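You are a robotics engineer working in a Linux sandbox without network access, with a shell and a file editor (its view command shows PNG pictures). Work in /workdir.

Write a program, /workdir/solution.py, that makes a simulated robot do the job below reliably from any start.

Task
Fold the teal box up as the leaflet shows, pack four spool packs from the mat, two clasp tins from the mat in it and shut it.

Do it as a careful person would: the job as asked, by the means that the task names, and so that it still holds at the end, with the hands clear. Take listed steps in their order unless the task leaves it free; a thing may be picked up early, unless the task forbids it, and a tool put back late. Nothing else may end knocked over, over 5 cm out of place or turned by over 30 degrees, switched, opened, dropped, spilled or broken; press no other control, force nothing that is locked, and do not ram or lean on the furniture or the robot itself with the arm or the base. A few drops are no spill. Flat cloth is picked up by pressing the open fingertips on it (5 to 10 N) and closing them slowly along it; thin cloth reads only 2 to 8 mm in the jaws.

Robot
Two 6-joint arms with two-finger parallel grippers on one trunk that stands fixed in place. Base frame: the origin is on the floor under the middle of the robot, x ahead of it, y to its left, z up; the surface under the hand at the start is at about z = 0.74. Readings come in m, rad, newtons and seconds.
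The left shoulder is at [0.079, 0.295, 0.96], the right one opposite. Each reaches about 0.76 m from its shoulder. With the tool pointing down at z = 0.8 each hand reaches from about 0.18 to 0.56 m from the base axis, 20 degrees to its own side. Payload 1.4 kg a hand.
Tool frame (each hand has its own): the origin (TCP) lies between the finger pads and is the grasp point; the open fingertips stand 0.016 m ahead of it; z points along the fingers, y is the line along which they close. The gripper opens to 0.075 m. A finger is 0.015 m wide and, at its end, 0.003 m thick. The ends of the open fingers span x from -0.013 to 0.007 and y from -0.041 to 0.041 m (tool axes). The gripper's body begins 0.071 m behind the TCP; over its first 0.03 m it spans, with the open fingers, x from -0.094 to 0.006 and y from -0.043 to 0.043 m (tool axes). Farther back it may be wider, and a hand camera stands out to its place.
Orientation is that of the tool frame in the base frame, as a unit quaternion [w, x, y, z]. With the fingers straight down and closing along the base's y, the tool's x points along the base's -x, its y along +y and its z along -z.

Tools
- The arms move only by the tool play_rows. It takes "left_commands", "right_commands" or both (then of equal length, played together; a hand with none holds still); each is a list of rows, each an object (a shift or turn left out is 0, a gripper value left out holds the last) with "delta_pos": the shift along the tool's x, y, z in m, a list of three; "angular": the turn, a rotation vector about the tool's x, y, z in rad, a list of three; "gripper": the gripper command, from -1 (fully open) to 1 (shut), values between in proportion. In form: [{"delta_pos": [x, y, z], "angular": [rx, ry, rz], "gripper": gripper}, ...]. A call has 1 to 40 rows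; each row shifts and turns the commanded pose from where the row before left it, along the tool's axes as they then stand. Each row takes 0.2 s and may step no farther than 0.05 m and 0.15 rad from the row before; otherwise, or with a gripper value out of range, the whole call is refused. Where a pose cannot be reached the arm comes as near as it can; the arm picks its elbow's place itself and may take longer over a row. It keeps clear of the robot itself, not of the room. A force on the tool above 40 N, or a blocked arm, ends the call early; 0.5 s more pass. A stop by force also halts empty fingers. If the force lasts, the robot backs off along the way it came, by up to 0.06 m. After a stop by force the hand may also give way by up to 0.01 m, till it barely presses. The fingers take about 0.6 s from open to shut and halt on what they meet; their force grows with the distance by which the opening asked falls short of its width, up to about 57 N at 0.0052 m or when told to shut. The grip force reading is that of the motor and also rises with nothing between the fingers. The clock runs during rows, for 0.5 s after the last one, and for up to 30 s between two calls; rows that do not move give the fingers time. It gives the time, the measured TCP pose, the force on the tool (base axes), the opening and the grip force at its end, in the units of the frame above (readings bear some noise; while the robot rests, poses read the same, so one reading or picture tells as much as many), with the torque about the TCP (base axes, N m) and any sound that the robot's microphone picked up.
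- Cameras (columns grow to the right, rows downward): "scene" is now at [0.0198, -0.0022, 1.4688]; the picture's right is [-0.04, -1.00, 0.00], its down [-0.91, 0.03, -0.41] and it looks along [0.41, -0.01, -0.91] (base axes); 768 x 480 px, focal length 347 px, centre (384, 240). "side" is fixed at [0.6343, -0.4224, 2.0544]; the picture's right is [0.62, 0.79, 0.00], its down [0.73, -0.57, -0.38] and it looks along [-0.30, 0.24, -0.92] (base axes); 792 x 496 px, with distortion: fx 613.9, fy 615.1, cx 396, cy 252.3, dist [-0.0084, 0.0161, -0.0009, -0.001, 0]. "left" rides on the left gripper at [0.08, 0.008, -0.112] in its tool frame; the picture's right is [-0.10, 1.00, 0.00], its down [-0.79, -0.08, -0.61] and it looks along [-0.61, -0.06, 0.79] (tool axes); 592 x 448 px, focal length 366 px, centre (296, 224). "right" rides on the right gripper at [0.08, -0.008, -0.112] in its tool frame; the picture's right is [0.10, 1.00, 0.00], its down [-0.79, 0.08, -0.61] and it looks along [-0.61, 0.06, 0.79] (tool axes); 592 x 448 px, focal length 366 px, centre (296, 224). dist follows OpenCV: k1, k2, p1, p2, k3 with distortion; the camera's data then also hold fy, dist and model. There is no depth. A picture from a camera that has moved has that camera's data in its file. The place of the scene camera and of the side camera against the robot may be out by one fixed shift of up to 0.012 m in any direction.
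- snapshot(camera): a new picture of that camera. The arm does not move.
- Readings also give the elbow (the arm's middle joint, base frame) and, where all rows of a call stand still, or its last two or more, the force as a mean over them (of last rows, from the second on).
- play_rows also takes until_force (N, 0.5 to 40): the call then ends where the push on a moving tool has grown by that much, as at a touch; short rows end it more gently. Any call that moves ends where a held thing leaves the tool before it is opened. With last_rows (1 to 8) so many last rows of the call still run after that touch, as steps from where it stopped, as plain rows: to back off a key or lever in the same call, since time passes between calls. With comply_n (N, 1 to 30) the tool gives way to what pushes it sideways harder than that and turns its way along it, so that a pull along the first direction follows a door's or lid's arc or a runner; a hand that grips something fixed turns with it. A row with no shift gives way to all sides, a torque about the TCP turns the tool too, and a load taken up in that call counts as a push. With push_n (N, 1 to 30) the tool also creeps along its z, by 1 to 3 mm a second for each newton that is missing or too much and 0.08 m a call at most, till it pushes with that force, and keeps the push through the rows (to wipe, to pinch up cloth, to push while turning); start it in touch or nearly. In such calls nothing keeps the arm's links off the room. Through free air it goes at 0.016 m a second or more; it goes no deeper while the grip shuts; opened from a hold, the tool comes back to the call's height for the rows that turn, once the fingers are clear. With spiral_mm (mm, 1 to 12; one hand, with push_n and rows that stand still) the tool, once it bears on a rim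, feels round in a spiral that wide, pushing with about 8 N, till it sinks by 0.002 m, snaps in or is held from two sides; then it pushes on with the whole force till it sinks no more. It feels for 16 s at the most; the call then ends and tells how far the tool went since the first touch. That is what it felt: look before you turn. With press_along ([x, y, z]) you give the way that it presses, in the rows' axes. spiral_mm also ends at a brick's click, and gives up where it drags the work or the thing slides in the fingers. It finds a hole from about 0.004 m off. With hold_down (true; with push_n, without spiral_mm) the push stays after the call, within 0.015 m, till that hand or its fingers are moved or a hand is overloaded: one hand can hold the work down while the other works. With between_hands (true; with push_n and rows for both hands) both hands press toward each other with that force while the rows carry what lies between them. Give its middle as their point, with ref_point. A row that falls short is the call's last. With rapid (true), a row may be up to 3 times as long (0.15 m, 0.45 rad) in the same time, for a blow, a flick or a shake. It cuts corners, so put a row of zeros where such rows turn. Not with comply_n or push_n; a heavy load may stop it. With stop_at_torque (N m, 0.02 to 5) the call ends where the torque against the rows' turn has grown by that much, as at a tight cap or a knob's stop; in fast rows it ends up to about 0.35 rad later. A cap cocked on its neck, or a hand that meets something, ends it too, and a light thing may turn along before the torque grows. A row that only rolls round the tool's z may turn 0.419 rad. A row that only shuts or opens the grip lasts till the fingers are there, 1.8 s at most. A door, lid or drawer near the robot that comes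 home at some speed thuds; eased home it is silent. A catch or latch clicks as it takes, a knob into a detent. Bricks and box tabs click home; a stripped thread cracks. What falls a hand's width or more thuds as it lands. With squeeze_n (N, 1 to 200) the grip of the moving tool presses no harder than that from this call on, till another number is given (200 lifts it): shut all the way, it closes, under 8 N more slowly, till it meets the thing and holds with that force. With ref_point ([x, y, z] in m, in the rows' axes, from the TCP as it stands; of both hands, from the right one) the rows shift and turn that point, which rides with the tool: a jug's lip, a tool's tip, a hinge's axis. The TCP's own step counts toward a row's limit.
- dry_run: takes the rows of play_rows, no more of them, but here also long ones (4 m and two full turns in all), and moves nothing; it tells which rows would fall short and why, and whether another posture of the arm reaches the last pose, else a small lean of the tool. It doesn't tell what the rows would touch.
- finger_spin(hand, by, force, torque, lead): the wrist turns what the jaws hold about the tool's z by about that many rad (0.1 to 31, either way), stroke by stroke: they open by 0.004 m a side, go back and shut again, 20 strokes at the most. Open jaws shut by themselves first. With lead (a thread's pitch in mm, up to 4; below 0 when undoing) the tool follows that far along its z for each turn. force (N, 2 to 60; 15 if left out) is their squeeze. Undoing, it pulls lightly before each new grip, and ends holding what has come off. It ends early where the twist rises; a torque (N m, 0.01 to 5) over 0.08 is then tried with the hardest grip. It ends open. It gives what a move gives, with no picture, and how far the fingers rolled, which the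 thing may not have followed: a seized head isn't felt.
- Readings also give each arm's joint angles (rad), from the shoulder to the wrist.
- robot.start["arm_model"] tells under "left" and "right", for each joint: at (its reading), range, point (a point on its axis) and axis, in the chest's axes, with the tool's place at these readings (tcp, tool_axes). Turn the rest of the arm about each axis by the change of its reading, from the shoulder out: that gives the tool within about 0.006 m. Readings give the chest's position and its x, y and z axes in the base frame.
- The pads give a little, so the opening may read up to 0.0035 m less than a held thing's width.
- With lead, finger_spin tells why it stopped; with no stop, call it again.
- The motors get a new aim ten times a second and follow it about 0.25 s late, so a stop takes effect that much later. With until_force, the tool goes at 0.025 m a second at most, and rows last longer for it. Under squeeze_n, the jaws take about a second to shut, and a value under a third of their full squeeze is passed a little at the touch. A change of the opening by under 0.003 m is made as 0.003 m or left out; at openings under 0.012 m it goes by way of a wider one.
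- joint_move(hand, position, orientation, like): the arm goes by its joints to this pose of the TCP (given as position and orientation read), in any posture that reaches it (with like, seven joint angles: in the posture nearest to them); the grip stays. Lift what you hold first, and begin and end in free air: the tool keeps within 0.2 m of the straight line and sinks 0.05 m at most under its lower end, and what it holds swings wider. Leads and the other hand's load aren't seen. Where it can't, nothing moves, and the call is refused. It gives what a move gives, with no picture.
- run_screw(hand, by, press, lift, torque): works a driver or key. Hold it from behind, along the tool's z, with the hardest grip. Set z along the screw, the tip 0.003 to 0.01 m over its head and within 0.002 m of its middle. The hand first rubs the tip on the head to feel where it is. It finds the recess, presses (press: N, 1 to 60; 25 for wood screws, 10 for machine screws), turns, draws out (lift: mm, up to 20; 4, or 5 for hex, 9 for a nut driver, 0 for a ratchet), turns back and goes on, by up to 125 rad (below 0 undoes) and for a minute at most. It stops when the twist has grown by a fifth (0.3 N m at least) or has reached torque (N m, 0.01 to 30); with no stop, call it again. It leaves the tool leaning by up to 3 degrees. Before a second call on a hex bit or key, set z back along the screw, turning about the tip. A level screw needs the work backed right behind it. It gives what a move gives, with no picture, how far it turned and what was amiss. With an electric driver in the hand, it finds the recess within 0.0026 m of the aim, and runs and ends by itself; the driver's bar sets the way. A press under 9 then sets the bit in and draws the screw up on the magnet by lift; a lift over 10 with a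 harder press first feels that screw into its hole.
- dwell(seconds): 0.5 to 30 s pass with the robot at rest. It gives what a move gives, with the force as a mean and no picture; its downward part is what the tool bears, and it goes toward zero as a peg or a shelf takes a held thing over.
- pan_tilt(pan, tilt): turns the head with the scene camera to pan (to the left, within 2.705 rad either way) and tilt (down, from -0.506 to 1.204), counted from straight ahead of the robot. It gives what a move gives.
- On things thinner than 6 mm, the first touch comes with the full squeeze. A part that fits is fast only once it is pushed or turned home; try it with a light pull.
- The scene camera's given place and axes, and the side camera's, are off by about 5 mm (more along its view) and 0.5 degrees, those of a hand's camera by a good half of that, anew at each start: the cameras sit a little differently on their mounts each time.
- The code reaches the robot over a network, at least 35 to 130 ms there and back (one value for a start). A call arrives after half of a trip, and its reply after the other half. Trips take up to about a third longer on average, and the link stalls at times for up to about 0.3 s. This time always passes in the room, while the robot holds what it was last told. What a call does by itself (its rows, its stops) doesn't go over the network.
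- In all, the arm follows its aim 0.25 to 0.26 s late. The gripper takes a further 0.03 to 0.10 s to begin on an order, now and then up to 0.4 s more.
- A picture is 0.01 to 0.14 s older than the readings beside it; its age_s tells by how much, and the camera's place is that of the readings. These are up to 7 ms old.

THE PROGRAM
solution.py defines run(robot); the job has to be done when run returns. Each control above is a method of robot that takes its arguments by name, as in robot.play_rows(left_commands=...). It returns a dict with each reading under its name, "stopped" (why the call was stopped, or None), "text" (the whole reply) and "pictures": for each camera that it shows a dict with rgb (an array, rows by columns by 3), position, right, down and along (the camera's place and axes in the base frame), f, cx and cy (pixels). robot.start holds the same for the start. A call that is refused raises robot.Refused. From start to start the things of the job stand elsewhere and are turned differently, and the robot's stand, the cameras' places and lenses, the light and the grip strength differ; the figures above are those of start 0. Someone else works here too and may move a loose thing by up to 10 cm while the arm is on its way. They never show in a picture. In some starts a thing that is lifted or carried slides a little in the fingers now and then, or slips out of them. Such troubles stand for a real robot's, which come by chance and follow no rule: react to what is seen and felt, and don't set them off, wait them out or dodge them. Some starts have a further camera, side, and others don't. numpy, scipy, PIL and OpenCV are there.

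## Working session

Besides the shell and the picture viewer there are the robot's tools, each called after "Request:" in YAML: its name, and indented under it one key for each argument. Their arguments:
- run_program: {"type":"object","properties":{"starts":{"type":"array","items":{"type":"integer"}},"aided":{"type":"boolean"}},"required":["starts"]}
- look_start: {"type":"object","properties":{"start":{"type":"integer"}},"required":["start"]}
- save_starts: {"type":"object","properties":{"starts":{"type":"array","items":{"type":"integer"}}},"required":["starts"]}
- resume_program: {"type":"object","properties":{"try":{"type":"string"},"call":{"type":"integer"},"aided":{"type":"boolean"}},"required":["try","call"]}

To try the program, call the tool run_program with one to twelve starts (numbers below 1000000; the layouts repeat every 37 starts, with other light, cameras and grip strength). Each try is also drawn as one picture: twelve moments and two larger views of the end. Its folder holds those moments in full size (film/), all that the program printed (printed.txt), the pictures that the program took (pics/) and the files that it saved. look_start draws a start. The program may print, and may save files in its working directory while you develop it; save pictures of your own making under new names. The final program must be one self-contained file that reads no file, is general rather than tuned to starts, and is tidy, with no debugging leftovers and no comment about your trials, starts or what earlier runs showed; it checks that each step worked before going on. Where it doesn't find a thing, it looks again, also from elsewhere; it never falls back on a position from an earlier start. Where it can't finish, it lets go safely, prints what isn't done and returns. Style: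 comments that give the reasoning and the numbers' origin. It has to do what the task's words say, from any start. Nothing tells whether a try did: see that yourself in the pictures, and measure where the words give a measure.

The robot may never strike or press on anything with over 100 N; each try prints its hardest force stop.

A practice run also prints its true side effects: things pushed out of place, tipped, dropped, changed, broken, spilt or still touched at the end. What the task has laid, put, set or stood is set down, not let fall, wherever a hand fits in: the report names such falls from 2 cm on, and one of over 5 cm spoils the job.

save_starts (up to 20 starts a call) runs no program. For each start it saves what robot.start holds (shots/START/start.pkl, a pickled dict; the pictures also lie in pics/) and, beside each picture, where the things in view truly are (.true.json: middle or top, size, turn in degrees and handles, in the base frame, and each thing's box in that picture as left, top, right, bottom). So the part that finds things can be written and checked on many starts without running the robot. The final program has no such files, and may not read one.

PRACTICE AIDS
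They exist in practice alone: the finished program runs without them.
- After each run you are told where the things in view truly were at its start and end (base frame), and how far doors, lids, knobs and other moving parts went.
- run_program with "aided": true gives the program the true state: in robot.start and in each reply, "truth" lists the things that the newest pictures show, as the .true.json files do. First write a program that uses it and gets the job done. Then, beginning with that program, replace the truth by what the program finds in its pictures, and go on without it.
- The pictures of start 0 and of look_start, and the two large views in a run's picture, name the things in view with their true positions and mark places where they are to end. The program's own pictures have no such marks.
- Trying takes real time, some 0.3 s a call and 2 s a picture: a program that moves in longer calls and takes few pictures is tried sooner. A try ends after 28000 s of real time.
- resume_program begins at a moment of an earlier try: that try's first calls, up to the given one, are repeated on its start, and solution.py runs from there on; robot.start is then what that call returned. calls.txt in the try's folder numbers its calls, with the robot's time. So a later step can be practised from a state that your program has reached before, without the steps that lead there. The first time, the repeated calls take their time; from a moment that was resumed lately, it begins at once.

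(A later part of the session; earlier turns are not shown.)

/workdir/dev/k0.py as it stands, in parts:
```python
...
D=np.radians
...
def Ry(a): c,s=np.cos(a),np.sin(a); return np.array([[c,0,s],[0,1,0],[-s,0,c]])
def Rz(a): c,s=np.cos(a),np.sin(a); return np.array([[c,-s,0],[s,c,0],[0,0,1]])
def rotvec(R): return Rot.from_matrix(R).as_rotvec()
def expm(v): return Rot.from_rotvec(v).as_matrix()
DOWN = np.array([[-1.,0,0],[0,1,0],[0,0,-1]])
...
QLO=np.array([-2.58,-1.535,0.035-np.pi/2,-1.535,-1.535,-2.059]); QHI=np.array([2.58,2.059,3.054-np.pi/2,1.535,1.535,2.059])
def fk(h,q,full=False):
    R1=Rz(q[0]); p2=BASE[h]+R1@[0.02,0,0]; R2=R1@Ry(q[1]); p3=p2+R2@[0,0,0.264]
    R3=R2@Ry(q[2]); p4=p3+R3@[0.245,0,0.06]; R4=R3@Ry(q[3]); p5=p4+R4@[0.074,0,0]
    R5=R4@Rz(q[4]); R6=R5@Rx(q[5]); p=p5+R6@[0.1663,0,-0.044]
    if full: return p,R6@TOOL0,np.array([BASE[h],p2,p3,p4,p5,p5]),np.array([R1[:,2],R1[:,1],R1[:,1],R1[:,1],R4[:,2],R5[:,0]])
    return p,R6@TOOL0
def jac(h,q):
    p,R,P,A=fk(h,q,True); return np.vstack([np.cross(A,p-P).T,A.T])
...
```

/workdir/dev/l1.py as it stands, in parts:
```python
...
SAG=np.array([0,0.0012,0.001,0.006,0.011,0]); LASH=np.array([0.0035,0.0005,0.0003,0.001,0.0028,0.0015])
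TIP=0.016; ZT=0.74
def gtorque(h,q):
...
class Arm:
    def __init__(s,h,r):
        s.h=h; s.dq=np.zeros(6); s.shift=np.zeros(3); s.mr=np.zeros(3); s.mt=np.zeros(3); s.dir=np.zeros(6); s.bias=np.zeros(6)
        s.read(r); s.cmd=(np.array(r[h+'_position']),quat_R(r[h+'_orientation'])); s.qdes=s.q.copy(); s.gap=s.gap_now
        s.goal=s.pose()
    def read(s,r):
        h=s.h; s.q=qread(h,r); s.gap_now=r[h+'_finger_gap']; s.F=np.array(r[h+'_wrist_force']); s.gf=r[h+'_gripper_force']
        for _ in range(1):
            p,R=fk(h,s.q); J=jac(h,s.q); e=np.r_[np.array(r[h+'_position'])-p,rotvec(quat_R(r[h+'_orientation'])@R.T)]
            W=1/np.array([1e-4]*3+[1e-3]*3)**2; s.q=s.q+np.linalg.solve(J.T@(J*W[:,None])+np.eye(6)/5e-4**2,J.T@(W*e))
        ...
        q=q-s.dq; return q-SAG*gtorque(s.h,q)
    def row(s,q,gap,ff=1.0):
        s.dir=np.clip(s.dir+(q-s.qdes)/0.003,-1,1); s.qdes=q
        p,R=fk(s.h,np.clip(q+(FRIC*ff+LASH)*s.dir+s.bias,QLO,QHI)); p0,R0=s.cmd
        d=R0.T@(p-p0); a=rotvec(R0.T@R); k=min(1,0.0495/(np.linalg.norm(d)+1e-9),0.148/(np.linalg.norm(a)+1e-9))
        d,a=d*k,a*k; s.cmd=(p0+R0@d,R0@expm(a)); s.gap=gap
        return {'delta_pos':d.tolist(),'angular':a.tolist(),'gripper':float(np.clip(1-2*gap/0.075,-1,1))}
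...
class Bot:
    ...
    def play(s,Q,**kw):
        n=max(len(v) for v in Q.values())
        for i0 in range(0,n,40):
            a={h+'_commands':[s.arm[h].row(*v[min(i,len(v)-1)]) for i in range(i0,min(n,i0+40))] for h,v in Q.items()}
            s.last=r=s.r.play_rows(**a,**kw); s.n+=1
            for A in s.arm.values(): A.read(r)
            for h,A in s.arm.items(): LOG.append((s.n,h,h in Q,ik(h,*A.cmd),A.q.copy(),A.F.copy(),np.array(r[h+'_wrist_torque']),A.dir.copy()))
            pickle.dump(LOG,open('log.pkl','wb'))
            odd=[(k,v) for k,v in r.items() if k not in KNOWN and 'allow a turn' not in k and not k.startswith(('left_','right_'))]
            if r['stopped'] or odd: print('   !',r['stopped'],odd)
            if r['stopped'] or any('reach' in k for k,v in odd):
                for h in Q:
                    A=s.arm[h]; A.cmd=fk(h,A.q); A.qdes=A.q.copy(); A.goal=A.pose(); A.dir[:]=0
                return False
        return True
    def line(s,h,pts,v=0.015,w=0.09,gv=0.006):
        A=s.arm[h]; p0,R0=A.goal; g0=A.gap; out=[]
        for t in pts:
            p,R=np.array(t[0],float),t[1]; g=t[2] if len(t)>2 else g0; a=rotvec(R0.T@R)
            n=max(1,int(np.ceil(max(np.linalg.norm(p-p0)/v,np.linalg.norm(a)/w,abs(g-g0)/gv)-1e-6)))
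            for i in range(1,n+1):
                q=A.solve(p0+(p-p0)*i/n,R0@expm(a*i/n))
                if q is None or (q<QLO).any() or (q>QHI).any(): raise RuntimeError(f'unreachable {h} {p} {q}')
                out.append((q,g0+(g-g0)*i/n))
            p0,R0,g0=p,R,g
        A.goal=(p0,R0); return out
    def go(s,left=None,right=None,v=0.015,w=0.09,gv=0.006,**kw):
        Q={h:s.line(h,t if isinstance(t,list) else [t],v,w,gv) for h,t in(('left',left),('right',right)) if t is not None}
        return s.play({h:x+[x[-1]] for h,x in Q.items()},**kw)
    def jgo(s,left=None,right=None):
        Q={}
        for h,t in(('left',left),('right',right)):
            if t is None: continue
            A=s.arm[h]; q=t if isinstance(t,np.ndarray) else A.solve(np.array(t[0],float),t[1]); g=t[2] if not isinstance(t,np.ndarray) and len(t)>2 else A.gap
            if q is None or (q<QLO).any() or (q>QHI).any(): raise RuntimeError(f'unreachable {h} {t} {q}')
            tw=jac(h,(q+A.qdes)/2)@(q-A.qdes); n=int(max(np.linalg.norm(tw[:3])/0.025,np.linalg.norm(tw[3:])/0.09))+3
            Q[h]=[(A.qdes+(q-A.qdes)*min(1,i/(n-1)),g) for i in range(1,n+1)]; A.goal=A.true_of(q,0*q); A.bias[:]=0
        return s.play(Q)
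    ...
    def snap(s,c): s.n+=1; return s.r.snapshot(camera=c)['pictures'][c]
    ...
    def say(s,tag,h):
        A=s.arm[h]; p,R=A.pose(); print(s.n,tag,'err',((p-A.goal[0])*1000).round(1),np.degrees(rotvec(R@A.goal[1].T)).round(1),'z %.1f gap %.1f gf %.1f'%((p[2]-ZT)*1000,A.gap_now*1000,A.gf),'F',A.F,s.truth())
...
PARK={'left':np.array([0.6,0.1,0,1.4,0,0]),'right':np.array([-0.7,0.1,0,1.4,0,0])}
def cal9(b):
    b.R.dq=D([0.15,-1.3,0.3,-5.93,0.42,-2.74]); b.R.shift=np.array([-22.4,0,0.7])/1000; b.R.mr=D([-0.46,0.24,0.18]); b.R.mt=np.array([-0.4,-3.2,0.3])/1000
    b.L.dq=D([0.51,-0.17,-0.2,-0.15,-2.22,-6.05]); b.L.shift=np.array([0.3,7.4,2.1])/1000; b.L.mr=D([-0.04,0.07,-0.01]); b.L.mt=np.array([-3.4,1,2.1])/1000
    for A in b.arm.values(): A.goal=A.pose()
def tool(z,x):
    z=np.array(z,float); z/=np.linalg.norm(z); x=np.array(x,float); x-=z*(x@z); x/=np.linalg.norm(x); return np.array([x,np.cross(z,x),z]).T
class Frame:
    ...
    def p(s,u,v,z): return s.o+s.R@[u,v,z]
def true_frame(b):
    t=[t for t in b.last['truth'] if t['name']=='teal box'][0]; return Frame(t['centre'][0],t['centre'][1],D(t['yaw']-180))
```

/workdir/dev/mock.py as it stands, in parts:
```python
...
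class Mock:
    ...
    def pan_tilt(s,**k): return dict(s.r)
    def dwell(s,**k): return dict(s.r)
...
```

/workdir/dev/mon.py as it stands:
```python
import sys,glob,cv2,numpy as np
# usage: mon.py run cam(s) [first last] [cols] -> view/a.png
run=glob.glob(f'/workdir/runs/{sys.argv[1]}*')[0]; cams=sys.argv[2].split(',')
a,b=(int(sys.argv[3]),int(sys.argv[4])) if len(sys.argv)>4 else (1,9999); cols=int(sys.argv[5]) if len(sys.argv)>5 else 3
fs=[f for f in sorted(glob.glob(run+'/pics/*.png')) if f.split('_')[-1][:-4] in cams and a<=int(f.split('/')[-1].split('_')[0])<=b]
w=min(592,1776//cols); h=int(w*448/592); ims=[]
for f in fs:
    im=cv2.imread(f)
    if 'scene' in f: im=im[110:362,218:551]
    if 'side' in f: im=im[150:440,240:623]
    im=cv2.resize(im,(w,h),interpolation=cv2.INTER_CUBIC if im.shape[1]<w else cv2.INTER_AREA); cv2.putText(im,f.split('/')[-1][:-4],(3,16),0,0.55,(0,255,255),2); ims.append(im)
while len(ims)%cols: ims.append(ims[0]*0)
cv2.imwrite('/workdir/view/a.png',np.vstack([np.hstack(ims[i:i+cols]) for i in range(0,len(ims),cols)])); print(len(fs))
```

```bash
cd /workdir; python3 - <<'E'
s=open('dev/l1.py').read()
s=s.replace("TIP=0.016;","KP=np.array([80,80,80,10,10,10.]); TIP=0.016;")
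s=s.replace("s.bias=np.zeros(6)\n","s.bias=np.zeros(6); s.wr=np.zeros(6)\n")
s=s.replace("def row(s,q,gap,ff=1.0):","def row(s,q,gap,wr=None,ff=1.0):\n        if wr is not None: s.wr=wr\n        _,R=fk(s.h,q+s.dq); push=jac(s.h,q+s.dq).T@np.r_[s.wr[:3],s.wr[3:]+np.cross(R[:,2]*TIP,s.wr[:3])]/KP")
s=s.replace("s.dir+s.bias,QLO","s.dir+s.bias+push,QLO")
s=s.replace("p0,R0=A.goal; g0=A.gap; out=[]","p0,R0=A.goal; g0=A.gap; w0=A.wr; out=[]")
s=s.replace("a=rotvec(R0.T@R)\n            n=max(1,int(np.ceil(max(","a=rotvec(R0.T@R); w1=np.r_[t[3],0,0,0][:6] if len(t)>3 else np.zeros(6)\n            n=max(1,int(np.ceil(max(np.linalg.norm(w1[:3]-w0[:3])/3,")
s=s.replace("out.append((q,g0+(g-g0)*i/n))","out.append((q,g0+(g-g0)*i/n,w0+(w1-w0)*i/n))").replace("p0,R0,g0=p,R,g","p0,R0,g0,w0=p,R,g,w1")
s=s.replace("min(1,i/(n-1)),g) for","min(1,i/(n-1)),g,np.zeros(6)) for").replace("A.dir[:]=0\n","A.dir[:]=0; A.wr=np.zeros(6)\n")
open('dev/l1.py','w').write(s)
E
cat > dev/e8.py <<'E'
def run(robot):
    np.set_printoptions(precision=4,suppress=True,linewidth=200)
    b=Bot(robot); cal9(b)
    b.jgo(left=PARK['left'],right=PARK['right']); robot.pan_tilt(pan=-0.2,tilt=1.152); b.snap('scene')
    B=true_frame(b)
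    Rl=Rz(D(-50))@Ry(D(-30))@DOWN
    b.jgo(left=(B.p(0.03,0.065,0.03),Rl,0.075)); b.go(left=(B.p(0.03,0.065,0.003),Rl),v=0.005); b.say('touch','left'); b.go(left=(B.p(0.03,0.065,0.003),Rl,0.075,[0,0,-15]),v=0.005); b.say('hold','left')
    R=expm(B.v*D(-10))@tool(-B.z,-B.v); yin=R[:,1]*np.sign(R[:,1]@B.u)
    P=lambda u,z,F=(0,0,0):(B.p(u,-0.05,z)+yin*0.039,R,0.075,B.R@np.array(F,float))
    b.jgo(right=P(-0.158,0.03)); b.go(right=P(-0.158,0.0),v=0.005); b.go(right=P(-0.158,0.0,(0,0,-2)),v=0.005); b.say('down','right')
    b.go(right=P(-0.1495,0,(0,0,-2)),v=0.003); b.say('in','right')
    b.go(right=P(-0.1495,0,(5,0,-2)),v=0.003); b.say('push','right'); b.snap('right')
    def C(th,f=5): 
        t=D(th); return P(-0.0965-0.053*np.cos(t),0.053*np.sin(t),(f,0,1.0))
    for th in (5,10,20,30,45):
        b.go(right=C(th),v=0.003); b.say(f'th {th}','right')
    b.snap('right'); b.snap('left')
    b.go(right=C(45,0)); b.go(right=P(-0.165,0.03)); b.say('off','right'); b.snap('right')
    robot.dwell(seconds=5);  b.go(right=P(-0.165,0.03)); b.say('later','right')
E
cat dev/k0.py dev/l1.py dev/e8.py > solution.py; python3 dev/mock.py 9 | tail -3
```

```text
20 off err [ 0.7 -0.9  2.8] [-0.1 -1.7 -0.5] z 39.6 gap 75.0 gf 0.1 F [-0.5 -0.2  0.4] box [0.397, -0.143, 0.741] -173.0 t0 
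22 later err [ 0.7 -0.9  2.8] [-0.1 -1.7 -0.5] z 39.6 gap 75.0 gf 0.1 F [-0.5 -0.2  0.4] box [0.397, -0.143, 0.741] -173.0 t0 
calls 17
```

Request:
run_program:
  starts: [9]
  aided: true

```text
start 9: the program ran to its end; ended at 46 s after 24 calls; force stops 0; side effects: order box is still touched; order box front is still touched; picture: runs/016_start9/film.png
truly, at the start (base frame, m): teal box middle [0.397, -0.143, 0.741], turned -173.0 degrees; spool pack middle [0.456, 0.171, 0.759], turned -85.0 degrees; teal box inside top [0.397, -0.145, 0.743], turned -173.0 degrees; spool pack middle [0.368, 0.173, 0.759], turned -96.0 degrees; spool pack middle [0.371, 0.267, 0.759], turned -87.0 degrees; spool pack middle [0.459, 0.265, 0.759], turned -93.0 degrees; clasp tin middle [0.544, 0.169, 0.756], turned -91.0 degrees; clasp tin middle [0.547, 0.263, 0.756], turned -91.0 degrees; teal box right front ear middle [0.262, -0.046, 0.741], turned to -0.0 degrees (shut 90.0, open 0.0); teal box wall top middle [0.38, -0.001, 0.741], turned to -0.0 degrees (shut 90.0, open 0.0); teal box front wall middle [0.384, -0.03, 0.741], turned to -0.0 degrees (shut 90.0, open 0.0); teal box inner wall middle [0.377, 0.028, 0.741], turned to -0.0 degrees (shut 90.0, open 0.0); teal box right side middle [0.275, -0.157, 0.741], turned to 0.0 degrees (shut 90.0, open 0.0); mat middle [0.457, 0.218, 0.742], turned -91.0 degrees; teal box right back ear middle [0.288, -0.269, 0.741], turned to 0.0 degrees (shut 90.0, open 0.0); teal box left front ear middle [0.506, -0.017, 0.741], turned to -0.0 degrees (shut 90.0, open 0.0)
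truly, at the end (base frame, m): teal box middle [0.398, -0.143, 0.741], turned -173.0 degrees; spool pack middle [0.456, 0.171, 0.759], turned -85.0 degrees; teal box inside top [0.398, -0.145, 0.743], turned -173.0 degrees; spool pack middle [0.368, 0.173, 0.759], turned -96.0 degrees; spool pack middle [0.371, 0.267, 0.759], turned -87.0 degrees; spool pack middle [0.459, 0.265, 0.759], turned -93.0 degrees; clasp tin middle [0.544, 0.169, 0.756], turned -91.0 degrees; clasp tin middle [0.547, 0.263, 0.756], turned -91.0 degrees; teal box front wall middle [0.384, -0.031, 0.741], turned to 0.0 degrees (shut 90.0, open 0.0); teal box right side middle [0.276, -0.158, 0.742], turned to 0.3 degrees (shut 90.0, open 0.0); teal box wall top middle [0.381, -0.001, 0.742], turned to -0.0 degrees (shut 90.0, open 0.0); teal box right back ear middle [0.289, -0.27, 0.742], turned to 0.0 degrees (shut 90.0, open 0.0); teal box inner wall middle [0.377, 0.028, 0.742], turned to -0.0 degrees (shut 90.0, open 0.0); teal box left front ear middle [0.506, -0.016, 0.742], turned to 0.0 degrees (shut 90.0, open 0.0); teal box left side middle [0.52, -0.128, 0.741], turned to 0.0 degrees (shut 90.0, open 0.0); teal box back wall middle [0.412, -0.255, 0.741], turned to 0.0 degrees (shut 90.0, open 0.0)
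truly, parts that move: teal box right front ear turns from 90 (shut) to 0 (open) degrees: -0 at the start, -0 to -0 on the way, 0 at the end; teal box wall top turns from 90 (shut) to 0 (open) degrees: -0 at the start, -0 to -0 on the way, -0 at the end; teal box front wall turns from 90 (shut) to 0 (open) degrees: -0 at the start, -0 to -0 on the way, 0 at the end; teal box inner wall turns from 90 (shut) to 0 (open) degrees: -0 at the start, -0 to -0 on the way, -0 at the end; teal box right side turns from 90 (shut) to 0 (open) degrees: 0 at the start, 0 to 4.9 on the way, 0.3 at the end; teal box right back ear turns from 90 (shut) to 0 (open) degrees: 0 at the start, 0 to 0 on the way, 0 at the end; teal box left front ear turns from 90 (shut) to 0 (open) degrees: -0 at the start, -0 to -0 on the way, 0 at the end; teal box right lid wing turns from 90 (shut) to 0 (open) degrees: 0 at the start, 0 to 0 on the way, 0 at the end
4 touch err [-1.7 -0.1  2.4] [ 0.3 -0.5 -0.4] z 5.4 gap 75.0 gf 0.1 F [-0.3 -0.3  4.2] box [0.397, -0.143, 0.741] -173.0 t0 
5 hold err [-5.3  1.3 -1.3] [ 0.6  0.1 -0.4] z 1.7 gap 74.8 gf 0.0 F [-0.7  1.4 20.7] box [0.397, -0.143, 0.741] -173.0 t0 
8 down err [-5.7 -4.8 -0.6] [-1.1  1.   0.4] z 6.2 gap 74.8 gf 0.1 F [0.9 0.4 9.8] box [0.397, -0.143, 0.741] -173.0 t0 
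9 in err [-13.5  -4.8  -2. ] [-1.2  2.8 -0.3] z 4.8 gap 75.0 gf 0.1 F [-7.2 -0.3  7.4] box [0.397, -0.143, 0.741] -173.0 t0 
10 push err [ 1.8  0.4 -0.2] [-0.1  0.3  0.1] z 6.6 gap 75.0 gf 0.0 F [-9.8 -1.9  4.4] box [0.398, -0.143, 0.741] -173.0 t0 
12 th 5 err [ 2.2  0.4 -0.9] [ 0.2 -0.   0. ] z 10.5 gap 75.0 gf 0.1 F [-6.3 -0.8 -6.6] box [0.398, -0.143, 0.741] -173.0 t0 rs=5
13 th 10 err [37.9 15.6 16.1] [ 2.4 -7.4  0.6] z 32.1 gap 75.0 gf 0.1 F [-0.7  0.7 -3.2] box [0.398, -0.143, 0.741] -173.0 t0 
14 th 20 err [40.2 17.6 15.3] [ 2.8 -8.4  0.6] z 40.2 gap 75.0 gf 0.1 F [-1.1  0.7 -5. ] box [0.398, -0.143, 0.741] -173.0 t0 
15 th 30 err [40.1 17.  15.8] [ 2.8 -8.6  0.7] z 49.1 gap 75.0 gf 0.0 F [-1.1  0.5 -5.2] box [0.398, -0.143, 0.741] -173.0 t0 
   ! None [('right hand out of reach, approached as far as the arm can', 'row 4 (row 4: the arm would meet the other arm; short by 0.003 m and 0.0 rad)')]
16 th 45 err [ 0.2 -0.6  0. ] [ 0.1  0.1 -0.1] z 56.1 gap 75.0 gf 0.1 F [-2.7  1.  -5.5] box [0.398, -0.143, 0.741] -173.0 t0 
20 off err [5.4 0.8 8.2] [ 0.6 -1.   0.6] z 44.9 gap 75.0 gf 0.0 F [ 4.7  1.1 -1.3] box [0.398, -0.143, 0.741] -173.0 t0 
22 later err [5.  0.9 8.2] [ 0.6 -1.1  0.3] z 44.9 gap 75.0 gf 0.1 F [ 4.8  0.7 -1.9] box [0.398, -0.143, 0.741] -173.0 t0
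```

```bash
cd /workdir; cat > dev/e9.py <<'E'
def run(robot):
    np.set_printoptions(precision=4,suppress=True,linewidth=200)
    b=Bot(robot); cal9(b)
    b.jgo(left=PARK['left'],right=PARK['right']); robot.pan_tilt(pan=-0.2,tilt=1.152); b.snap('scene')
    B=true_frame(b)
    b.jgo(left=(B.p(-0.09,0.22,0.10),tool([0.1,-1,-0.9],[0,1,-1]),0.075))
    R0=tool(-B.z,-B.v)
    def arc(th,g,N,du=0,dz=0,sq=0.0):
        uo,zo=-0.0965-0.053*np.cos(D(th))-du,0.053*np.sin(D(th))-0.0005
        t=np.arcsin((zo-0.003)/(g+0.003)); R=expm(B.v*t)@R0; yin=R[:,1]*np.sign(R[:,1]@B.u)
        F=np.array([0,0,-N]); k=0 if th else 0.4
        return (B.p(uo,0,zo+dz)+yin*(g+0.003)/2,R,g-sq,np.r_[F,np.cross(yin*(g+0.003)/2*(1-k),F)])
    b.jgo(right=arc(0,0.075,0,0.004,0.03)); b.say('above','right')
    b.go(right=arc(0,0.075,0,0.004),v=0.005); b.say('touch','right')
    b.go(right=arc(0,0.075,22,0.004),v=0.005); b.say('press','right')
    b.go(right=arc(0,0.071,22,0.0,0,0.003),gv=0.004); b.say('shut','right')
    b.go(right=arc(0,0.069,22,0.0,0,0.004),gv=0.004); b.say('shut','right')
    for th,g in ((5,0.066),(10,0.063),(16,0.063),(24,0.060),(35,0.060),(45,0.057)):
        b.go(right=arc(th,g,22,0,0,0.004),w=0.04); b.say(str(th),'right')
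        if th in (10,35): b.snap('right'); b.snap('left')
    p=arc(45,0.057,0); b.go(right=p); b.go(right=(p[0],p[1],0.075)); b.say('let go','right'); b.snap('right')
    b.go(right=arc(0,0.075,0,0.004,0.06)); b.say('up','right'); b.snap('right'); b.snap('left')
    robot.dwell(seconds=5);b.go(right=arc(0,0.075,0,0.004,0.06)); b.say('up','right')
E
cat dev/k0.py dev/l1.py dev/e9.py > solution.py; python3 dev/mock.py 9 | tail -3
```

```text
22 up err [ 0.8 -0.5  2.6] [-0.  -1.7 -0.4] z 63.9 gap 75.0 gf 0.1 F [-0.5 -0.2  0.4] box [0.397, -0.143, 0.741] -173.0 t0 
25 up err [ 0.8 -0.5  2.6] [-0.  -1.7 -0.4] z 63.9 gap 75.0 gf 0.1 F [-0.5 -0.2  0.4] box [0.397, -0.143, 0.741] -173.0 t0 
calls 17
```

Request:
run_program:
  starts: [9]
  aided: true

```text
start 9: the program ran to its end; ended at 49 s after 27 calls; force stops 0; side effects: none; picture: runs/017_start9/film.png
truly, at the start (base frame, m): teal box middle [0.397, -0.143, 0.741], turned -173.0 degrees; spool pack middle [0.456, 0.171, 0.759], turned -85.0 degrees; teal box inside top [0.397, -0.145, 0.743], turned -173.0 degrees; spool pack middle [0.368, 0.173, 0.759], turned -96.0 degrees; spool pack middle [0.371, 0.267, 0.759], turned -87.0 degrees; spool pack middle [0.459, 0.265, 0.759], turned -93.0 degrees; clasp tin middle [0.544, 0.169, 0.756], turned -91.0 degrees; clasp tin middle [0.547, 0.263, 0.756], turned -91.0 degrees; teal box right front ear middle [0.262, -0.046, 0.741], turned to -0.0 degrees (shut 90.0, open 0.0); teal box wall top middle [0.38, -0.001, 0.741], turned to -0.0 degrees (shut 90.0, open 0.0); teal box front wall middle [0.384, -0.03, 0.741], turned to -0.0 degrees (shut 90.0, open 0.0); teal box inner wall middle [0.377, 0.028, 0.741], turned to -0.0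 degrees (shut 90.0, open 0.0); teal box right side middle [0.275, -0.157, 0.741], turned to 0.0 degrees (shut 90.0, open 0.0); mat middle [0.457, 0.218, 0.742], turned -91.0 degrees; teal box right back ear middle [0.288, -0.269, 0.741], turned to 0.0 degrees (shut 90.0, open 0.0); teal box left front ear middle [0.506, -0.017, 0.741], turned to -0.0 degrees (shut 90.0, open 0.0)
truly, at the end (base frame, m): teal box middle [0.394, -0.143, 0.741], turned -173.0 degrees; spool pack middle [0.456, 0.171, 0.759], turned -85.0 degrees; teal box inside top [0.394, -0.145, 0.743], turned -173.0 degrees; spool pack middle [0.368, 0.173, 0.759], turned -96.0 degrees; spool pack middle [0.371, 0.267, 0.759], turned -87.0 degrees; spool pack middle [0.459, 0.265, 0.759], turned -93.0 degrees; clasp tin middle [0.544, 0.169, 0.756], turned -91.0 degrees; clasp tin middle [0.547, 0.263, 0.756], turned -91.0 degrees; teal box right side middle [0.273, -0.158, 0.748], turned to 14.9 degrees (shut 90.0, open 0.0); teal box right back ear middle [0.286, -0.269, 0.748], turned to 0.1 degrees (shut 90.0, open 0.0); teal box right front ear middle [0.26, -0.046, 0.748], turned to 0.0 degrees (shut 90.0, open 0.0); teal box inner wall middle [0.374, 0.028, 0.742], turned to -0.0 degrees (shut 90.0, open 0.0); teal box wall top middle [0.377, -0.001, 0.742], turned to -0.0 degrees (shut 90.0, open 0.0); teal box back wall middle [0.408, -0.256, 0.742], turned to 0.0 degrees (shut 90.0, open 0.0); teal box front wall middle [0.381, -0.031, 0.742], turned to 0.1 degrees (shut 90.0, open 0.0); teal box right lid wing middle [0.309, -0.38, 0.742], turned to 0.0 degrees (shut 90.0, open 0.0)
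truly, parts that move: teal box right front ear turns from 90 (shut) to 0 (open) degrees: -0 at the start, -0 to -0 on the way, 0 at the end; teal box wall top turns from 90 (shut) to 0 (open) degrees: -0 at the start, -0 to -0 on the way, -0 at the end; teal box front wall turns from 90 (shut) to 0 (open) degrees: -0 at the start, -0 to 0.1 on the way, 0.1 at the end; teal box inner wall turns from 90 (shut) to 0 (open) degrees: -0 at the start, -0 to -0 on the way, -0 at the end; teal box right side turns from 90 (shut) to 0 (open) degrees: 0 at the start, 0 to 40.9 on the way, 14.9 at the end; teal box right back ear turns from 90 (shut) to 0 (open) degrees: 0 at the start, 0 to 0.1 on the way, 0.1 at the end; teal box left front ear turns from 90 (shut) to 0 (open) degrees: -0 at the start, -0 to -0 on the way, -0 at the end; teal box right lid wing turns from 90 (shut) to 0 (open) degrees: 0 at the start, 0 to 0 on the way, 0 at the end
4 above err [-3.3 -3.  -2.3] [-0.6  0.3  0.1] z 29.0 gap 75.0 gf 0.1 F [0.3 0.  3.2] box [0.397, -0.143, 0.741] -173.0 t0 
5 touch err [-3.7 -2.9  0.6] [-0.7  0.4  0.3] z 1.9 gap 75.0 gf 0.0 F [0.2 0.4 8.9] box [0.397, -0.143, 0.741] -173.0 t0 
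6 press err [-9.4 -7.9 -2.1] [-1.6  1.8  0.4] z -0.9 gap 74.6 gf 0.1 F [ 4.   0.8 27.5] box [0.397, -0.143, 0.741] -173.0 t0 
7 shut err [-8.9 -5.5 -1.5] [-1.5  1.9  0.4] z -0.3 gap 67.5 gf 0.0 F [-5.1 -1.8 25.8] box [0.394, -0.143, 0.741] -173.0 t0 
8 shut err [-8.3 -6.4  0. ] [-1.5  1.6  0.5] z 1.3 gap 66.0 gf 7.2 F [ 3.1  2.2 25.6] box [0.394, -0.143, 0.741] -173.0 t0 
9 5 err [-5.5 -4.7  0.2] [-1.8  1.8  0.6] z 3.7 gap 65.3 gf 15.3 F [-3.8 -0.2 25.1] box [0.394, -0.143, 0.741] -173.0 t0 rs=5
10 10 err [-4.9 -3.6  0.4] [-1.2  1.2  0.5] z 6.2 gap 62.7 gf 12.8 F [-4.7 -0.1 25.2] box [0.394, -0.143, 0.741] -173.0 t0 rs=10
13 16 err [-4.8 -2.8  1. ] [-0.9  1.5  0.5] z 9.5 gap 62.5 gf 10.6 F [-4.7  0.  25.3] box [0.394, -0.143, 0.741] -173.0 t0 rs=16
14 24 err [-5.  -1.8  0.7] [-0.5  1.4  0.3] z 12.7 gap 58.1 gf 8.6 F [-5.  -1.8 24.3] box [0.394, -0.143, 0.741] -173.0 t0 rs=23
15 35 err [-5.5 -0.9  0.3] [-0.1  1.4  0.1] z 16.8 gap 57.2 gf 4.1 F [-5.6 -1.2 23.4] box [0.394, -0.143, 0.741] -173.0 t0 rs=32
18 45 err [-5.3 -0.1 -0.4] [ 0.2  1.6 -0.5] z 19.6 gap 53.9 gf 2.8 F [-6.  -1.9 24.3] box [0.394, -0.143, 0.741] -173.0 t0 rs=41
20 let go err [-12.9  -3.    9. ] [-0.8  4.1 -1.2] z 28.9 gap 74.8 gf 0.1 F [-5.4 -1.2  3.7] box [0.394, -0.143, 0.741] -173.0 t0 rs=15
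22 up err [-0.6 -1.7 -1. ] [-0.2  0.3 -0. ] z 60.3 gap 75.0 gf 0.0 F [ 6.6  3.4 -1.4] box [0.394, -0.143, 0.741] -173.0 t0 rs=15
25 up err [-1.1 -1.9 -1.1] [-0.4 -0.1 -0.1] z 60.1 gap 75.0 gf 0.2 F [ 4.5  2.8 -2.4] box [0.394, -0.143, 0.741] -173.0 t0 rs=15
```

```bash
cd /workdir
cat > dev/e10.py <<'E'
def run(robot):
    np.set_printoptions(precision=4,suppress=True,linewidth=200)
    b=Bot(robot); cal9(b)
    b.jgo(left=PARK['left'],right=PARK['right']); robot.pan_tilt(pan=-0.2,tilt=1.152); b.snap('scene')
    B=true_frame(b)
    b.jgo(left=(B.p(-0.09,0.22,0.10),tool([0.1,-1,-0.9],[0,1,-1]),0.075))
    R0=tool(-B.z,-B.v)
    def arc(th,g,N,du=0,dz=0,sq=0.0):
        uo,zo=-0.0965-0.053*np.cos(D(th))-du,0.053*np.sin(D(th))-0.0005
        t=np.arcsin((zo-0.003)/(g+0.003)); R=expm(B.v*t)@R0; yin=R[:,1]*np.sign(R[:,1]@B.u)
        F=np.array([0,0,-N]); k=0 if th else 0.4
        return (B.p(uo,0,zo+dz)+yin*(g+0.003)/2,R,g-sq,np.r_[F,np.cross(yin*(g+0.003)/2*(1-k),F)])
    def inner(d,t,g,N,dz=0):
        R=expm(B.v*D(t))@R0; yin=R[:,1]*np.sign(R[:,1]@B.u); F=np.array([0,0,-N])
        return (B.p(-0.0965+d,0,0.003+dz)-yin*(g+0.003)/2,R,g,np.r_[F,np.cross(yin*(g+0.003)/2,F)])
    b.jgo(right=arc(0,0.075,0,0.004,0.03))
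    b.go(right=[arc(0,0.075,0,0.004),arc(0,0.075,22,0.004)],v=0.005); b.say('press','right')
    b.go(right=[arc(0,0.071,22,0.0,0,0.003),arc(0,0.069,22,0.0,0,0.004)],gv=0.004); b.say('shut','right')
    b.go(right=[arc(th,g,22,0,0,0.004) for th,g in ((5,0.066),(10,0.063),(16,0.063),(24,0.060),(35,0.060),(45,0.057),(55,0.054))],w=0.06); b.say('55','right')
    b.go(right=[inner(0.012,45,0.070,10),inner(0.012,0,0.072,10)]); b.say('let go','right'); b.snap('right'); b.snap('left')
    for g in (0.054,0.045,0.03,0.015):
        b.go(right=inner(0.012,0,g,15)); b.say(f'close {g}','right')
    b.snap('right'); b.snap('left')
    b.go(right=inner(0.012,0,0.072,10)); b.say('open','right')
    for t in (0,15,30,40):
        b.go(right=[inner(0.003,0,0.06,5,0.003),inner(0.003,0,0.002,5,0.003)]); b.say('grip','right')
        b.go(right=inner(0.003,t,0.002,5,0.003)); b.say(f'bend {t}','right'); b.snap('left')
        b.go(right=[inner(0.003,0,0.002,5,0.003),inner(0.003,0,0.06,0,0.003)]); b.say('open','right')
    robot.dwell(seconds=10); b.go(right=inner(0.003,0,0.06,0,0.003)); b.say('later','right')
E
cat dev/k0.py dev/l1.py dev/e10.py > solution.py; python3 dev/mock.py 9 | tail -3
```

```text
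5 press err [-53.7 -17.7 -33.5] [-1.4 10.8  0.7] z -32.3 gap 75.0 gf 0.1 F [-0.5 -0.2  0.4] box [0.397, -0.143, 0.741] -173.0 t0 
6 shut err [-49.1 -14.4 -29.2] [-0.7  9.7  0.1] z -27.9 gap 65.0 gf 0.1 F [-0.5 -0.2  0.4] box [0.397, -0.143, 0.741] -173.0 t0 Traceback (most recent call last):
  File "/workdir/dev/mock.py", line 26, in <module>
    m=Mock(int(sys.argv[1])); runpy.run_path('/workdir/solution.py')['run'](m); print('calls',m.n)
                              ~~~~~~~~~~~~~~~~~~~~~~~~~~~~~~~~~~~~~~~~~~~~~^^^
  File "/workdir/solution.py", line 162, in run
    b.go(right=[arc(th,g,22,0,0,0.004) for th,g in ((5,0.066),(10,0.063),(16,0.063),(24,0.060),(35,0.060),(45,0.057),(55,0.054))],w=0.06); b.say('55','right')
    ~~~~^^^^^^^^^^^^^^^^^^^^^^^^^^^^^^^^^^^^^^^^^^^^^^^^^^^^^^^^^^^^^^^^^^^^^^^^^^^^^^^^^^^^^^^^^^^^^^^^^^^^^^^^^^^^^^^^^^^^^^^^^^^^^^^^^
  File "/workdir/solution.py", line 106, in go
    Q={h:s.line(h,t if isinstance(t,list) else [t],v,w,gv) for h,t in(('left',left),('right',right)) if t is not None}
         ~~~~~~^^^^^^^^^^^^^^^^^^^^^^^^^^^^^^^^^^^^^^^^^^^
  File "/workdir/solution.py", line 101, in line
    if q is None or (q<QLO).any() or (q>QHI).any(): raise RuntimeError(f'unreachable {h} {p} {q}')
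                                                    ^^^^^^^^^^^^^^^^^^^^^^^^^^^^^^^^^^^^^^^^^^^^^^
RuntimeError: unreachable right [ 0.2912 -0.156   0.763 ] [ 0.5016  1.0722 -0.2762  1.5677  0.2413 -1.2291]
```

Request:
run_program:
  starts: [9]
  aided: true

```text
start 9: the program crashed; ended at 24 s after 7 calls; force stops 0; side effects: order box is still touched; order box right side is still touched; picture: runs/018_start9/film.png
truly, at the start (base frame, m): teal box middle [0.397, -0.143, 0.741], turned -173.0 degrees; spool pack middle [0.456, 0.171, 0.759], turned -85.0 degrees; teal box inside top [0.397, -0.145, 0.743], turned -173.0 degrees; spool pack middle [0.368, 0.173, 0.759], turned -96.0 degrees; spool pack middle [0.371, 0.267, 0.759], turned -87.0 degrees; spool pack middle [0.459, 0.265, 0.759], turned -93.0 degrees; clasp tin middle [0.544, 0.169, 0.756], turned -91.0 degrees; clasp tin middle [0.547, 0.263, 0.756], turned -91.0 degrees; teal box right front ear middle [0.262, -0.046, 0.741], turned to -0.0 degrees (shut 90.0, open 0.0); teal box wall top middle [0.38, -0.001, 0.741], turned to -0.0 degrees (shut 90.0, open 0.0); teal box front wall middle [0.384, -0.03, 0.741], turned to -0.0 degrees (shut 90.0, open 0.0); teal box inner wall middle [0.377, 0.028, 0.741], turned to -0.0 degrees (shut 90.0, open 0.0); teal box right side middle [0.275, -0.157, 0.741], turned to 0.0 degrees (shut 90.0, open 0.0); mat middle [0.457, 0.218, 0.742], turned -91.0 degrees; teal box right back ear middle [0.288, -0.269, 0.741], turned to 0.0 degrees (shut 90.0, open 0.0); teal box left front ear middle [0.506, -0.017, 0.741], turned to -0.0 degrees (shut 90.0, open 0.0)
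truly, at the end (base frame, m): teal box middle [0.394, -0.143, 0.741], turned -173.0 degrees; spool pack middle [0.456, 0.171, 0.759], turned -85.0 degrees; teal box inside top [0.394, -0.145, 0.743], turned -173.0 degrees; spool pack middle [0.368, 0.173, 0.759], turned -96.0 degrees; spool pack middle [0.371, 0.267, 0.759], turned -87.0 degrees; spool pack middle [0.459, 0.265, 0.759], turned -93.0 degrees; clasp tin middle [0.544, 0.169, 0.756], turned -91.0 degrees; clasp tin middle [0.547, 0.263, 0.756], turned -91.0 degrees; teal box right side middle [0.271, -0.158, 0.741], turned to 0.0 degrees (shut 90.0, open 0.0); teal box right back ear middle [0.285, -0.27, 0.741], turned to 0.1 degrees (shut 90.0, open 0.0); teal box right front ear middle [0.258, -0.046, 0.742], turned to 0.0 degrees (shut 90.0, open 0.0); teal box inner wall middle [0.373, 0.028, 0.742], turned to -0.0 degrees (shut 90.0, open 0.0); teal box back wall middle [0.407, -0.256, 0.742], turned to 0.1 degrees (shut 90.0, open 0.0); teal box front wall middle [0.38, -0.031, 0.742], turned to 0.1 degrees (shut 90.0, open 0.0); teal box wall top middle [0.377, -0.001, 0.742], turned to -0.0 degrees (shut 90.0, open 0.0); teal box right lid wing middle [0.308, -0.38, 0.742], turned to 0.0 degrees (shut 90.0, open 0.0)
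truly, parts that move: teal box right front ear turns from 90 (shut) to 0 (open) degrees: -0 at the start, -0 to -0 on the way, 0 at the end; teal box wall top turns from 90 (shut) to 0 (open) degrees: -0 at the start, -0 to -0 on the way, -0 at the end; teal box front wall turns from 90 (shut) to 0 (open) degrees: -0 at the start, -0 to 0.1 on the way, 0.1 at the end; teal box inner wall turns from 90 (shut) to 0 (open) degrees: -0 at the start, -0 to -0 on the way, -0 at the end; teal box right side turns from 90 (shut) to 0 (open) degrees: 0 at the start, 0 to 0 on the way, 0 at the end; teal box right back ear turns from 90 (shut) to 0 (open) degrees: 0 at the start, 0 to 0.1 on the way, 0.1 at the end; teal box left front ear turns from 90 (shut) to 0 (open) degrees: -0 at the start, -0 to -0 on the way, -0 at the end; teal box right lid wing turns from 90 (shut) to 0 (open) degrees: 0 at the start, 0 to 0 on the way, 0 at the end
5 press err [-9.1 -8.  -2. ] [-1.7  1.7  0.8] z -0.7 gap 74.6 gf 0.1 F [ 3.6  0.8 27.9] box [0.397, -0.143, 0.741] -173.0 t0 
6 shut err [-8.5 -6.8 -0.2] [-1.5  1.6  0.8] z 1.1 gap 66.0 gf 6.2 F [ 3.3  2.7 25.3] box [0.394, -0.143, 0.741] -173.0 t0 
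Traceback (most recent call last):
  File "solution.py", line 162, in run
    b.go(right=[arc(th,g,22,0,0,0.004) for th,g in ((5,0.066),(10,0.063),(16,0.063),(24,0.060),(35,0.060),(45,0.057),(55,0.054))],w=0.06); b.say('55','right')
    ~~~~^^^^^^^^^^^^^^^^^^^^^^^^^^^^^^^^^^^^^^^^^^^^^^^^^^^^^^^^^^^^^^^^^^^^^^^^^^^^^^^^^^^^^^^^^^^^^^^^^^^^^^^^^^^^^^^^^^^^^^^^^^^^^^^^^
  File "solution.py", line 106, in go
    Q={h:s.line(h,t if isinstance(t,list) else [t],v,w,gv) for h,t in(('left',left),('right',right)) if t is not None}
         ~~~~~~^^^^^^^^^^^^^^^^^^^^^^^^^^^^^^^^^^^^^^^^^^^
  File "solution.py", line 101, in line
    if q is None or (q<QLO).any() or (q>QHI).any(): raise RuntimeError(f'unreachable {h} {p} {q}')
                                                    ^^^^^^^^^^^^^^^^^^^^^^^^^^^^^^^^^^^^^^^^^^^^^^
RuntimeError: unreachable right [ 0.2912 -0.156   0.763 ] [ 0.5016  1.0722 -0.2762  1.5677  0.2413 -1.2291]
```

```bash
cd /workdir; sed -i 's/(45,0.057),(55,0.054))\]/(45,0.057),(49,0.056))]/; s/inner(0.012,45,0.070,10)/inner(0.012,38,0.070,10)/' dev/e10.py; cat dev/k0.py dev/l1.py dev/e10.py > solution.py; python3 dev/mock.py 9 2>&1| tail -2
```

```text
                                                    ^^^^^^^^^^^^^^^^^^^^^^^^^^^^^^^^^^^^^^^^^^^^^^
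RuntimeError: unreachable right [ 0.3023 -0.1546  0.7476] [ 0.4935  1.1264 -0.3379  1.5569  0.2305 -1.231 ]
```

```bash
cd /workdir; sed -i 's/for t in (0,15,30,40)/for t in (0,15,25,35)/; s/inner(0.012,38,0.070,10)/inner(0.012,33,0.070,10)/' dev/e10.py; cat dev/k0.py dev/l1.py dev/e10.py > solution.py; python3 dev/mock.py 9 2>&1| tail -2
```

```text
34 later err [ 1.2 -0.3  3.1] [-0.  -1.7 -0.3] z 9.1 gap 60.0 gf 0.1 F [-0.5 -0.2  0.4] box [0.397, -0.143, 0.741] -173.0 t0 
calls 25
```

Request:
run_program:
  starts: [9]
  aided: true

```text
start 9: the program ran to its end; ended at 87 s after 36 calls; force stops 1, the hardest at 40 N; side effects: order box right side is still touched; picture: runs/019_start9/film.png
truly, at the start (base frame, m): teal box middle [0.397, -0.143, 0.741], turned -173.0 degrees; spool pack middle [0.456, 0.171, 0.759], turned -85.0 degrees; teal box inside top [0.397, -0.145, 0.743], turned -173.0 degrees; spool pack middle [0.368, 0.173, 0.759], turned -96.0 degrees; spool pack middle [0.371, 0.267, 0.759], turned -87.0 degrees; spool pack middle [0.459, 0.265, 0.759], turned -93.0 degrees; clasp tin middle [0.544, 0.169, 0.756], turned -91.0 degrees; clasp tin middle [0.547, 0.263, 0.756], turned -91.0 degrees; teal box right front ear middle [0.262, -0.046, 0.741], turned to -0.0 degrees (shut 90.0, open 0.0); teal box wall top middle [0.38, -0.001, 0.741], turned to -0.0 degrees (shut 90.0, open 0.0); teal box front wall middle [0.384, -0.03, 0.741], turned to -0.0 degrees (shut 90.0, open 0.0); teal box inner wall middle [0.377, 0.028, 0.741], turned to -0.0 degrees (shut 90.0, open 0.0); teal box right side middle [0.275, -0.157, 0.741], turned to 0.0 degrees (shut 90.0, open 0.0); mat middle [0.457, 0.218, 0.742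], turned -91.0 degrees; teal box right back ear middle [0.288, -0.269, 0.741], turned to 0.0 degrees (shut 90.0, open 0.0); teal box left front ear middle [0.506, -0.017, 0.741], turned to -0.0 degrees (shut 90.0, open 0.0)
truly, at the end (base frame, m): teal box middle [0.379, -0.129, 0.741], turned -166.0 degrees; spool pack middle [0.456, 0.171, 0.759], turned -85.0 degrees; teal box inside top [0.379, -0.131, 0.743], turned -166.0 degrees; spool pack middle [0.368, 0.173, 0.759], turned -96.0 degrees; spool pack middle [0.371, 0.267, 0.759], turned -87.0 degrees; spool pack middle [0.459, 0.265, 0.759], turned -93.0 degrees; clasp tin middle [0.544, 0.169, 0.756], turned -91.0 degrees; clasp tin middle [0.547, 0.263, 0.756], turned -91.0 degrees; teal box right side middle [0.259, -0.158, 0.743], turned to 3.1 degrees (shut 90.0, open 0.0); teal box right back ear middle [0.286, -0.268, 0.743], turned to 0.4 degrees (shut 90.0, open 0.0); teal box right front ear middle [0.233, -0.049, 0.743], turned to 0.9 degrees (shut 90.0, open 0.0); teal box inner wall middle [0.338, 0.038, 0.742], turned to -0.1 degrees (shut 90.0, open 0.0); teal box wall top middle [0.345, 0.01, 0.742], turned to -0.0 degrees (shut 90.0, open 0.0); teal box back wall middle [0.406, -0.239, 0.741], turned to 0.0 degrees (shut 90.0, open 0.0); teal box front wall middle [0.352, -0.019, 0.742], turned to 0.1 degrees (shut 90.0, open 0.0); teal box right lid wing middle [0.323, -0.374, 0.742], turned to 1.3 degrees (shut 90.0, open 0.0)
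truly, parts that move: teal box right front ear turns from 90 (shut) to 0 (open) degrees: -0 at the start, -0 to 1.3 on the way, 0.9 at the end; teal box wall top turns from 90 (shut) to 0 (open) degrees: -0 at the start, -0 to -0 on the way, -0 at the end; teal box front wall turns from 90 (shut) to 0 (open) degrees: -0 at the start, -0 to 0.8 on the way, 0.1 at the end; teal box inner wall turns from 90 (shut) to 0 (open) degrees: -0 at the start, -0.1 to -0 on the way, -0.1 at the end; teal box right side turns from 90 (shut) to 0 (open) degrees: 0 at the start, 0 to 22.6 on the way, 3.1 at the end; teal box right back ear turns from 90 (shut) to 0 (open) degrees: 0 at the start, 0 to 0.5 on the way, 0.4 at the end; teal box left front ear turns from 90 (shut) to 0 (open) degrees: -0 at the start, -0 to -0 on the way, -0 at the end; teal box right lid wing turns from 90 (shut) to 0 (open) degrees: 0 at the start, 0 to 1.3 on the way, 1.3 at the end
143, 0.741] -173.0 t0 fw=1 rfe=1 rs=18
14 close 0.015 err [-34.9  -6.2  10.6] [-2.6  7.3 -0.5] z 13.6 gap 26.4 gf 52.9 F [-10.5   4.4  27.8] box [0.399, -0.143, 0.741] -173.0 t0 fw=1 rfe=1 rs=23
   ! stopped in row 2 (right hand): the force on the tool passed its limit at 40 N (the readings are from after the stop); the commanded pose is now the measured one [('stopped in row 2 (right hand)', 'the force on the tool passed its limit at 40 N (the readings are from after the stop); the commanded pose is now the measured one')]
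17 open err [-0.   0.5  0.1] [-0.1 -0.2  0.1] z 5.8 gap 33.9 gf 0.0 F [-1.9 -0.3  3.8] box [0.409, -0.145, 0.744] -174.0 t1 rfe=1 rs=1
18 grip err [-5.  -7.3 -2.9] [-2.   1.4 -0.2] z 3.1 gap 2.2 gf 0.0 F [-6.4 -1.4  5.1] box [0.427, -0.153, 0.743] -177.0 t1 rfe=1 rlw=1 rs=1
19 bend 0 err [-5.  -7.3 -2.9] [-2.   1.4 -0.2] z 3.1 gap 2.2 gf 0.1 F [-5.7 -2.4  5.4] box [0.427, -0.153, 0.743] -177.0 t1 rfe=1 rlw=1 rs=1
21 open err [ 8.9 -1.9 -2.1] [-0.9 -2.4 -0. ] z 3.9 gap 60.5 gf 0.2 F [ 4.8  2.4 -2.5] box [0.43, -0.152, 0.741] -178.0 t0 rfe=1 rlw=1 rs=6
22 grip err [-3.1 -5.5 -3.1] [-1.6  0.8  0. ] z 2.9 gap 2.6 gf 0.1 F [-6.7 -1.8  5.3] box [0.43, -0.154, 0.744] -178.0 t1 rfe=1 rlw=1 rs=1
23 bend 15 err [ 0.1 -3.6 -2.2] [-0.8 -0.2 -0.2] z 4.4 gap 2.4 gf 0.1 F [-6.  -3.8  4.4] box [0.433, -0.155, 0.744] -179.0 t1 rfe=1 rlw=1 rs=2
25 open err [ 7.7 -1.3 -2.1] [-0.8 -1.9  0.3] z 3.9 gap 60.5 gf 0.1 F [ 6.7  2.7 -3. ] box [0.425, -0.151, 0.742] -177.0 t0 rfe=1 rlw=1 rs=6
26 grip err [-2.6 -5.8 -2.8] [-1.6  0.8  0. ] z 3.2 gap 2.9 gf 0.2 F [-4.6 -1.6  5.1] box [0.426, -0.153, 0.743] -176.0 t1 rfe=1 rlw=1 rs=2
27 bend 25 err [ 4.6 -2.4 -1.8] [-0.7 -0.8 -0.1] z 5.2 gap 2.6 gf 0.1 F [-7.2 -2.9  5.7] box [0.434, -0.155, 0.744] -179.0 t1 rfe=1 rlw=1 rs=1
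29 open err [ 7.8 -1.  -0.9] [-0.6 -2.   0.2] z 5.1 gap 60.3 gf 0.1 F [ 6.5  2.7 -2.8] box [0.396, -0.139, 0.744] -171.0 t1 rfe=1 rlw=1 rs=2
30 grip err [-3.6 -6.8 -2.4] [-1.8  1.  -0.2] z 3.6 gap 2.0 gf 0.0 F [-4.6 -1.8  6. ] box [0.411, -0.146, 0.742] -173.0 t0 rfe=1 rlw=1 rs=2
31 bend 35 err [ 7.4 -0.5 -1.1] [-0.2 -1.7 -0. ] z 6.3 gap 1.8 gf 0.1 F [-8.  -4.1  6.6] box [0.422, -0.144, 0.742] -175.0 t0 rfe=1 rlw=1 rs=2
33 open err [ 8.7 -0.4  0.1] [-0.4 -2.2  0.1] z 6.1 gap 60.5 gf 0.1 F [ 6.4  3.  -2.4] box [0.379, -0.129, 0.742] -166.0 t0 rfe=1 rlw=1 rs=3
34 later err [ 8.  -0.2  0.2] [-0.5 -2.3  0.1] z 6.2 gap 60.5 gf 0.0 F [ 4.9  2.8 -1.3] box [0.379, -0.129, 0.741] -166.0 t0 rfe=1 rlw=1 rs=3
```

```bash
cd /workdir; head -9 runs/019_start9/printed.txt | cut -c1-200; python3 dev/mon.py 019 right,left 1 24 2
```

```text
5 press err [-9.4 -8.2 -1.9] [-1.6  1.8  0.4] z -0.7 gap 74.6 gf 0.0 F [ 3.   0.8 28.2] box [0.397, -0.143, 0.741] -173.0 t0 
6 shut err [-8.7 -6.9 -0.2] [-1.4  1.7  0.5] z 1.0 gap 66.0 gf 5.1 F [ 2.   1.  23.5] box [0.393, -0.143, 0.741] -173.0 t0 
7 55 err [-3.3  1.1 -0.8] [ 0.3  0.7 -0.8] z 20.5 gap 53.5 gf 0.0 F [-6.6 -1.9 23.3] box [0.395, -0.143, 0.741] -173.0 t0 rs=8
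8 let go err [-6.6 -3.1  0.1] [-0.4  1.2  0.3] z 3.1 gap 70.2 gf 0.1 F [4.4 2.8 8.9] box [0.395, -0.143, 0.741] -173.0 t0 rs=8
11 close 0.054 err [-11.   -2.9   1.2] [-1.1  2.7  0.1] z 4.2 gap 56.1 gf 12.0 F [-6.8  1.9 19.6] box [0.393, -0.143, 0.741] -173.0 t0 rs=10
12 close 0.045 err [-17.1  -3.2   2.1] [-1.2  4.  -0. ] z 5.1 gap 48.4 gf 16.0 F [-6.9  1.5 20.6] box [0.394, -0.143, 0.741] -173.0 t0 rs=13
13 close 0.03 err [-25.7  -4.8   6.4] [-2.   5.8 -0.4] z 9.4 gap 34.3 gf 20.8 F [-10.7   2.4  24.4] box [0.399, -0.143, 0.741] -173.0 t0 fw=1 rfe=1 rs=18
14 close 0.015 err [-34.9  -6.2  10.6] [-2.6  7.3 -0.5] z 13.6 gap 26.4 gf 52.9 F [-10.5   4.4  27.8] box [0.399, -0.143, 0.741] -173.0 t0 fw=1 rfe=1 rs=23
   ! stopped in row 2 (right hand): the force on the tool passed its limit at 40 N (the readings are from after the stop); the commanded pose is now the measured one [('stopped in row 2 (right hand)',
4
```

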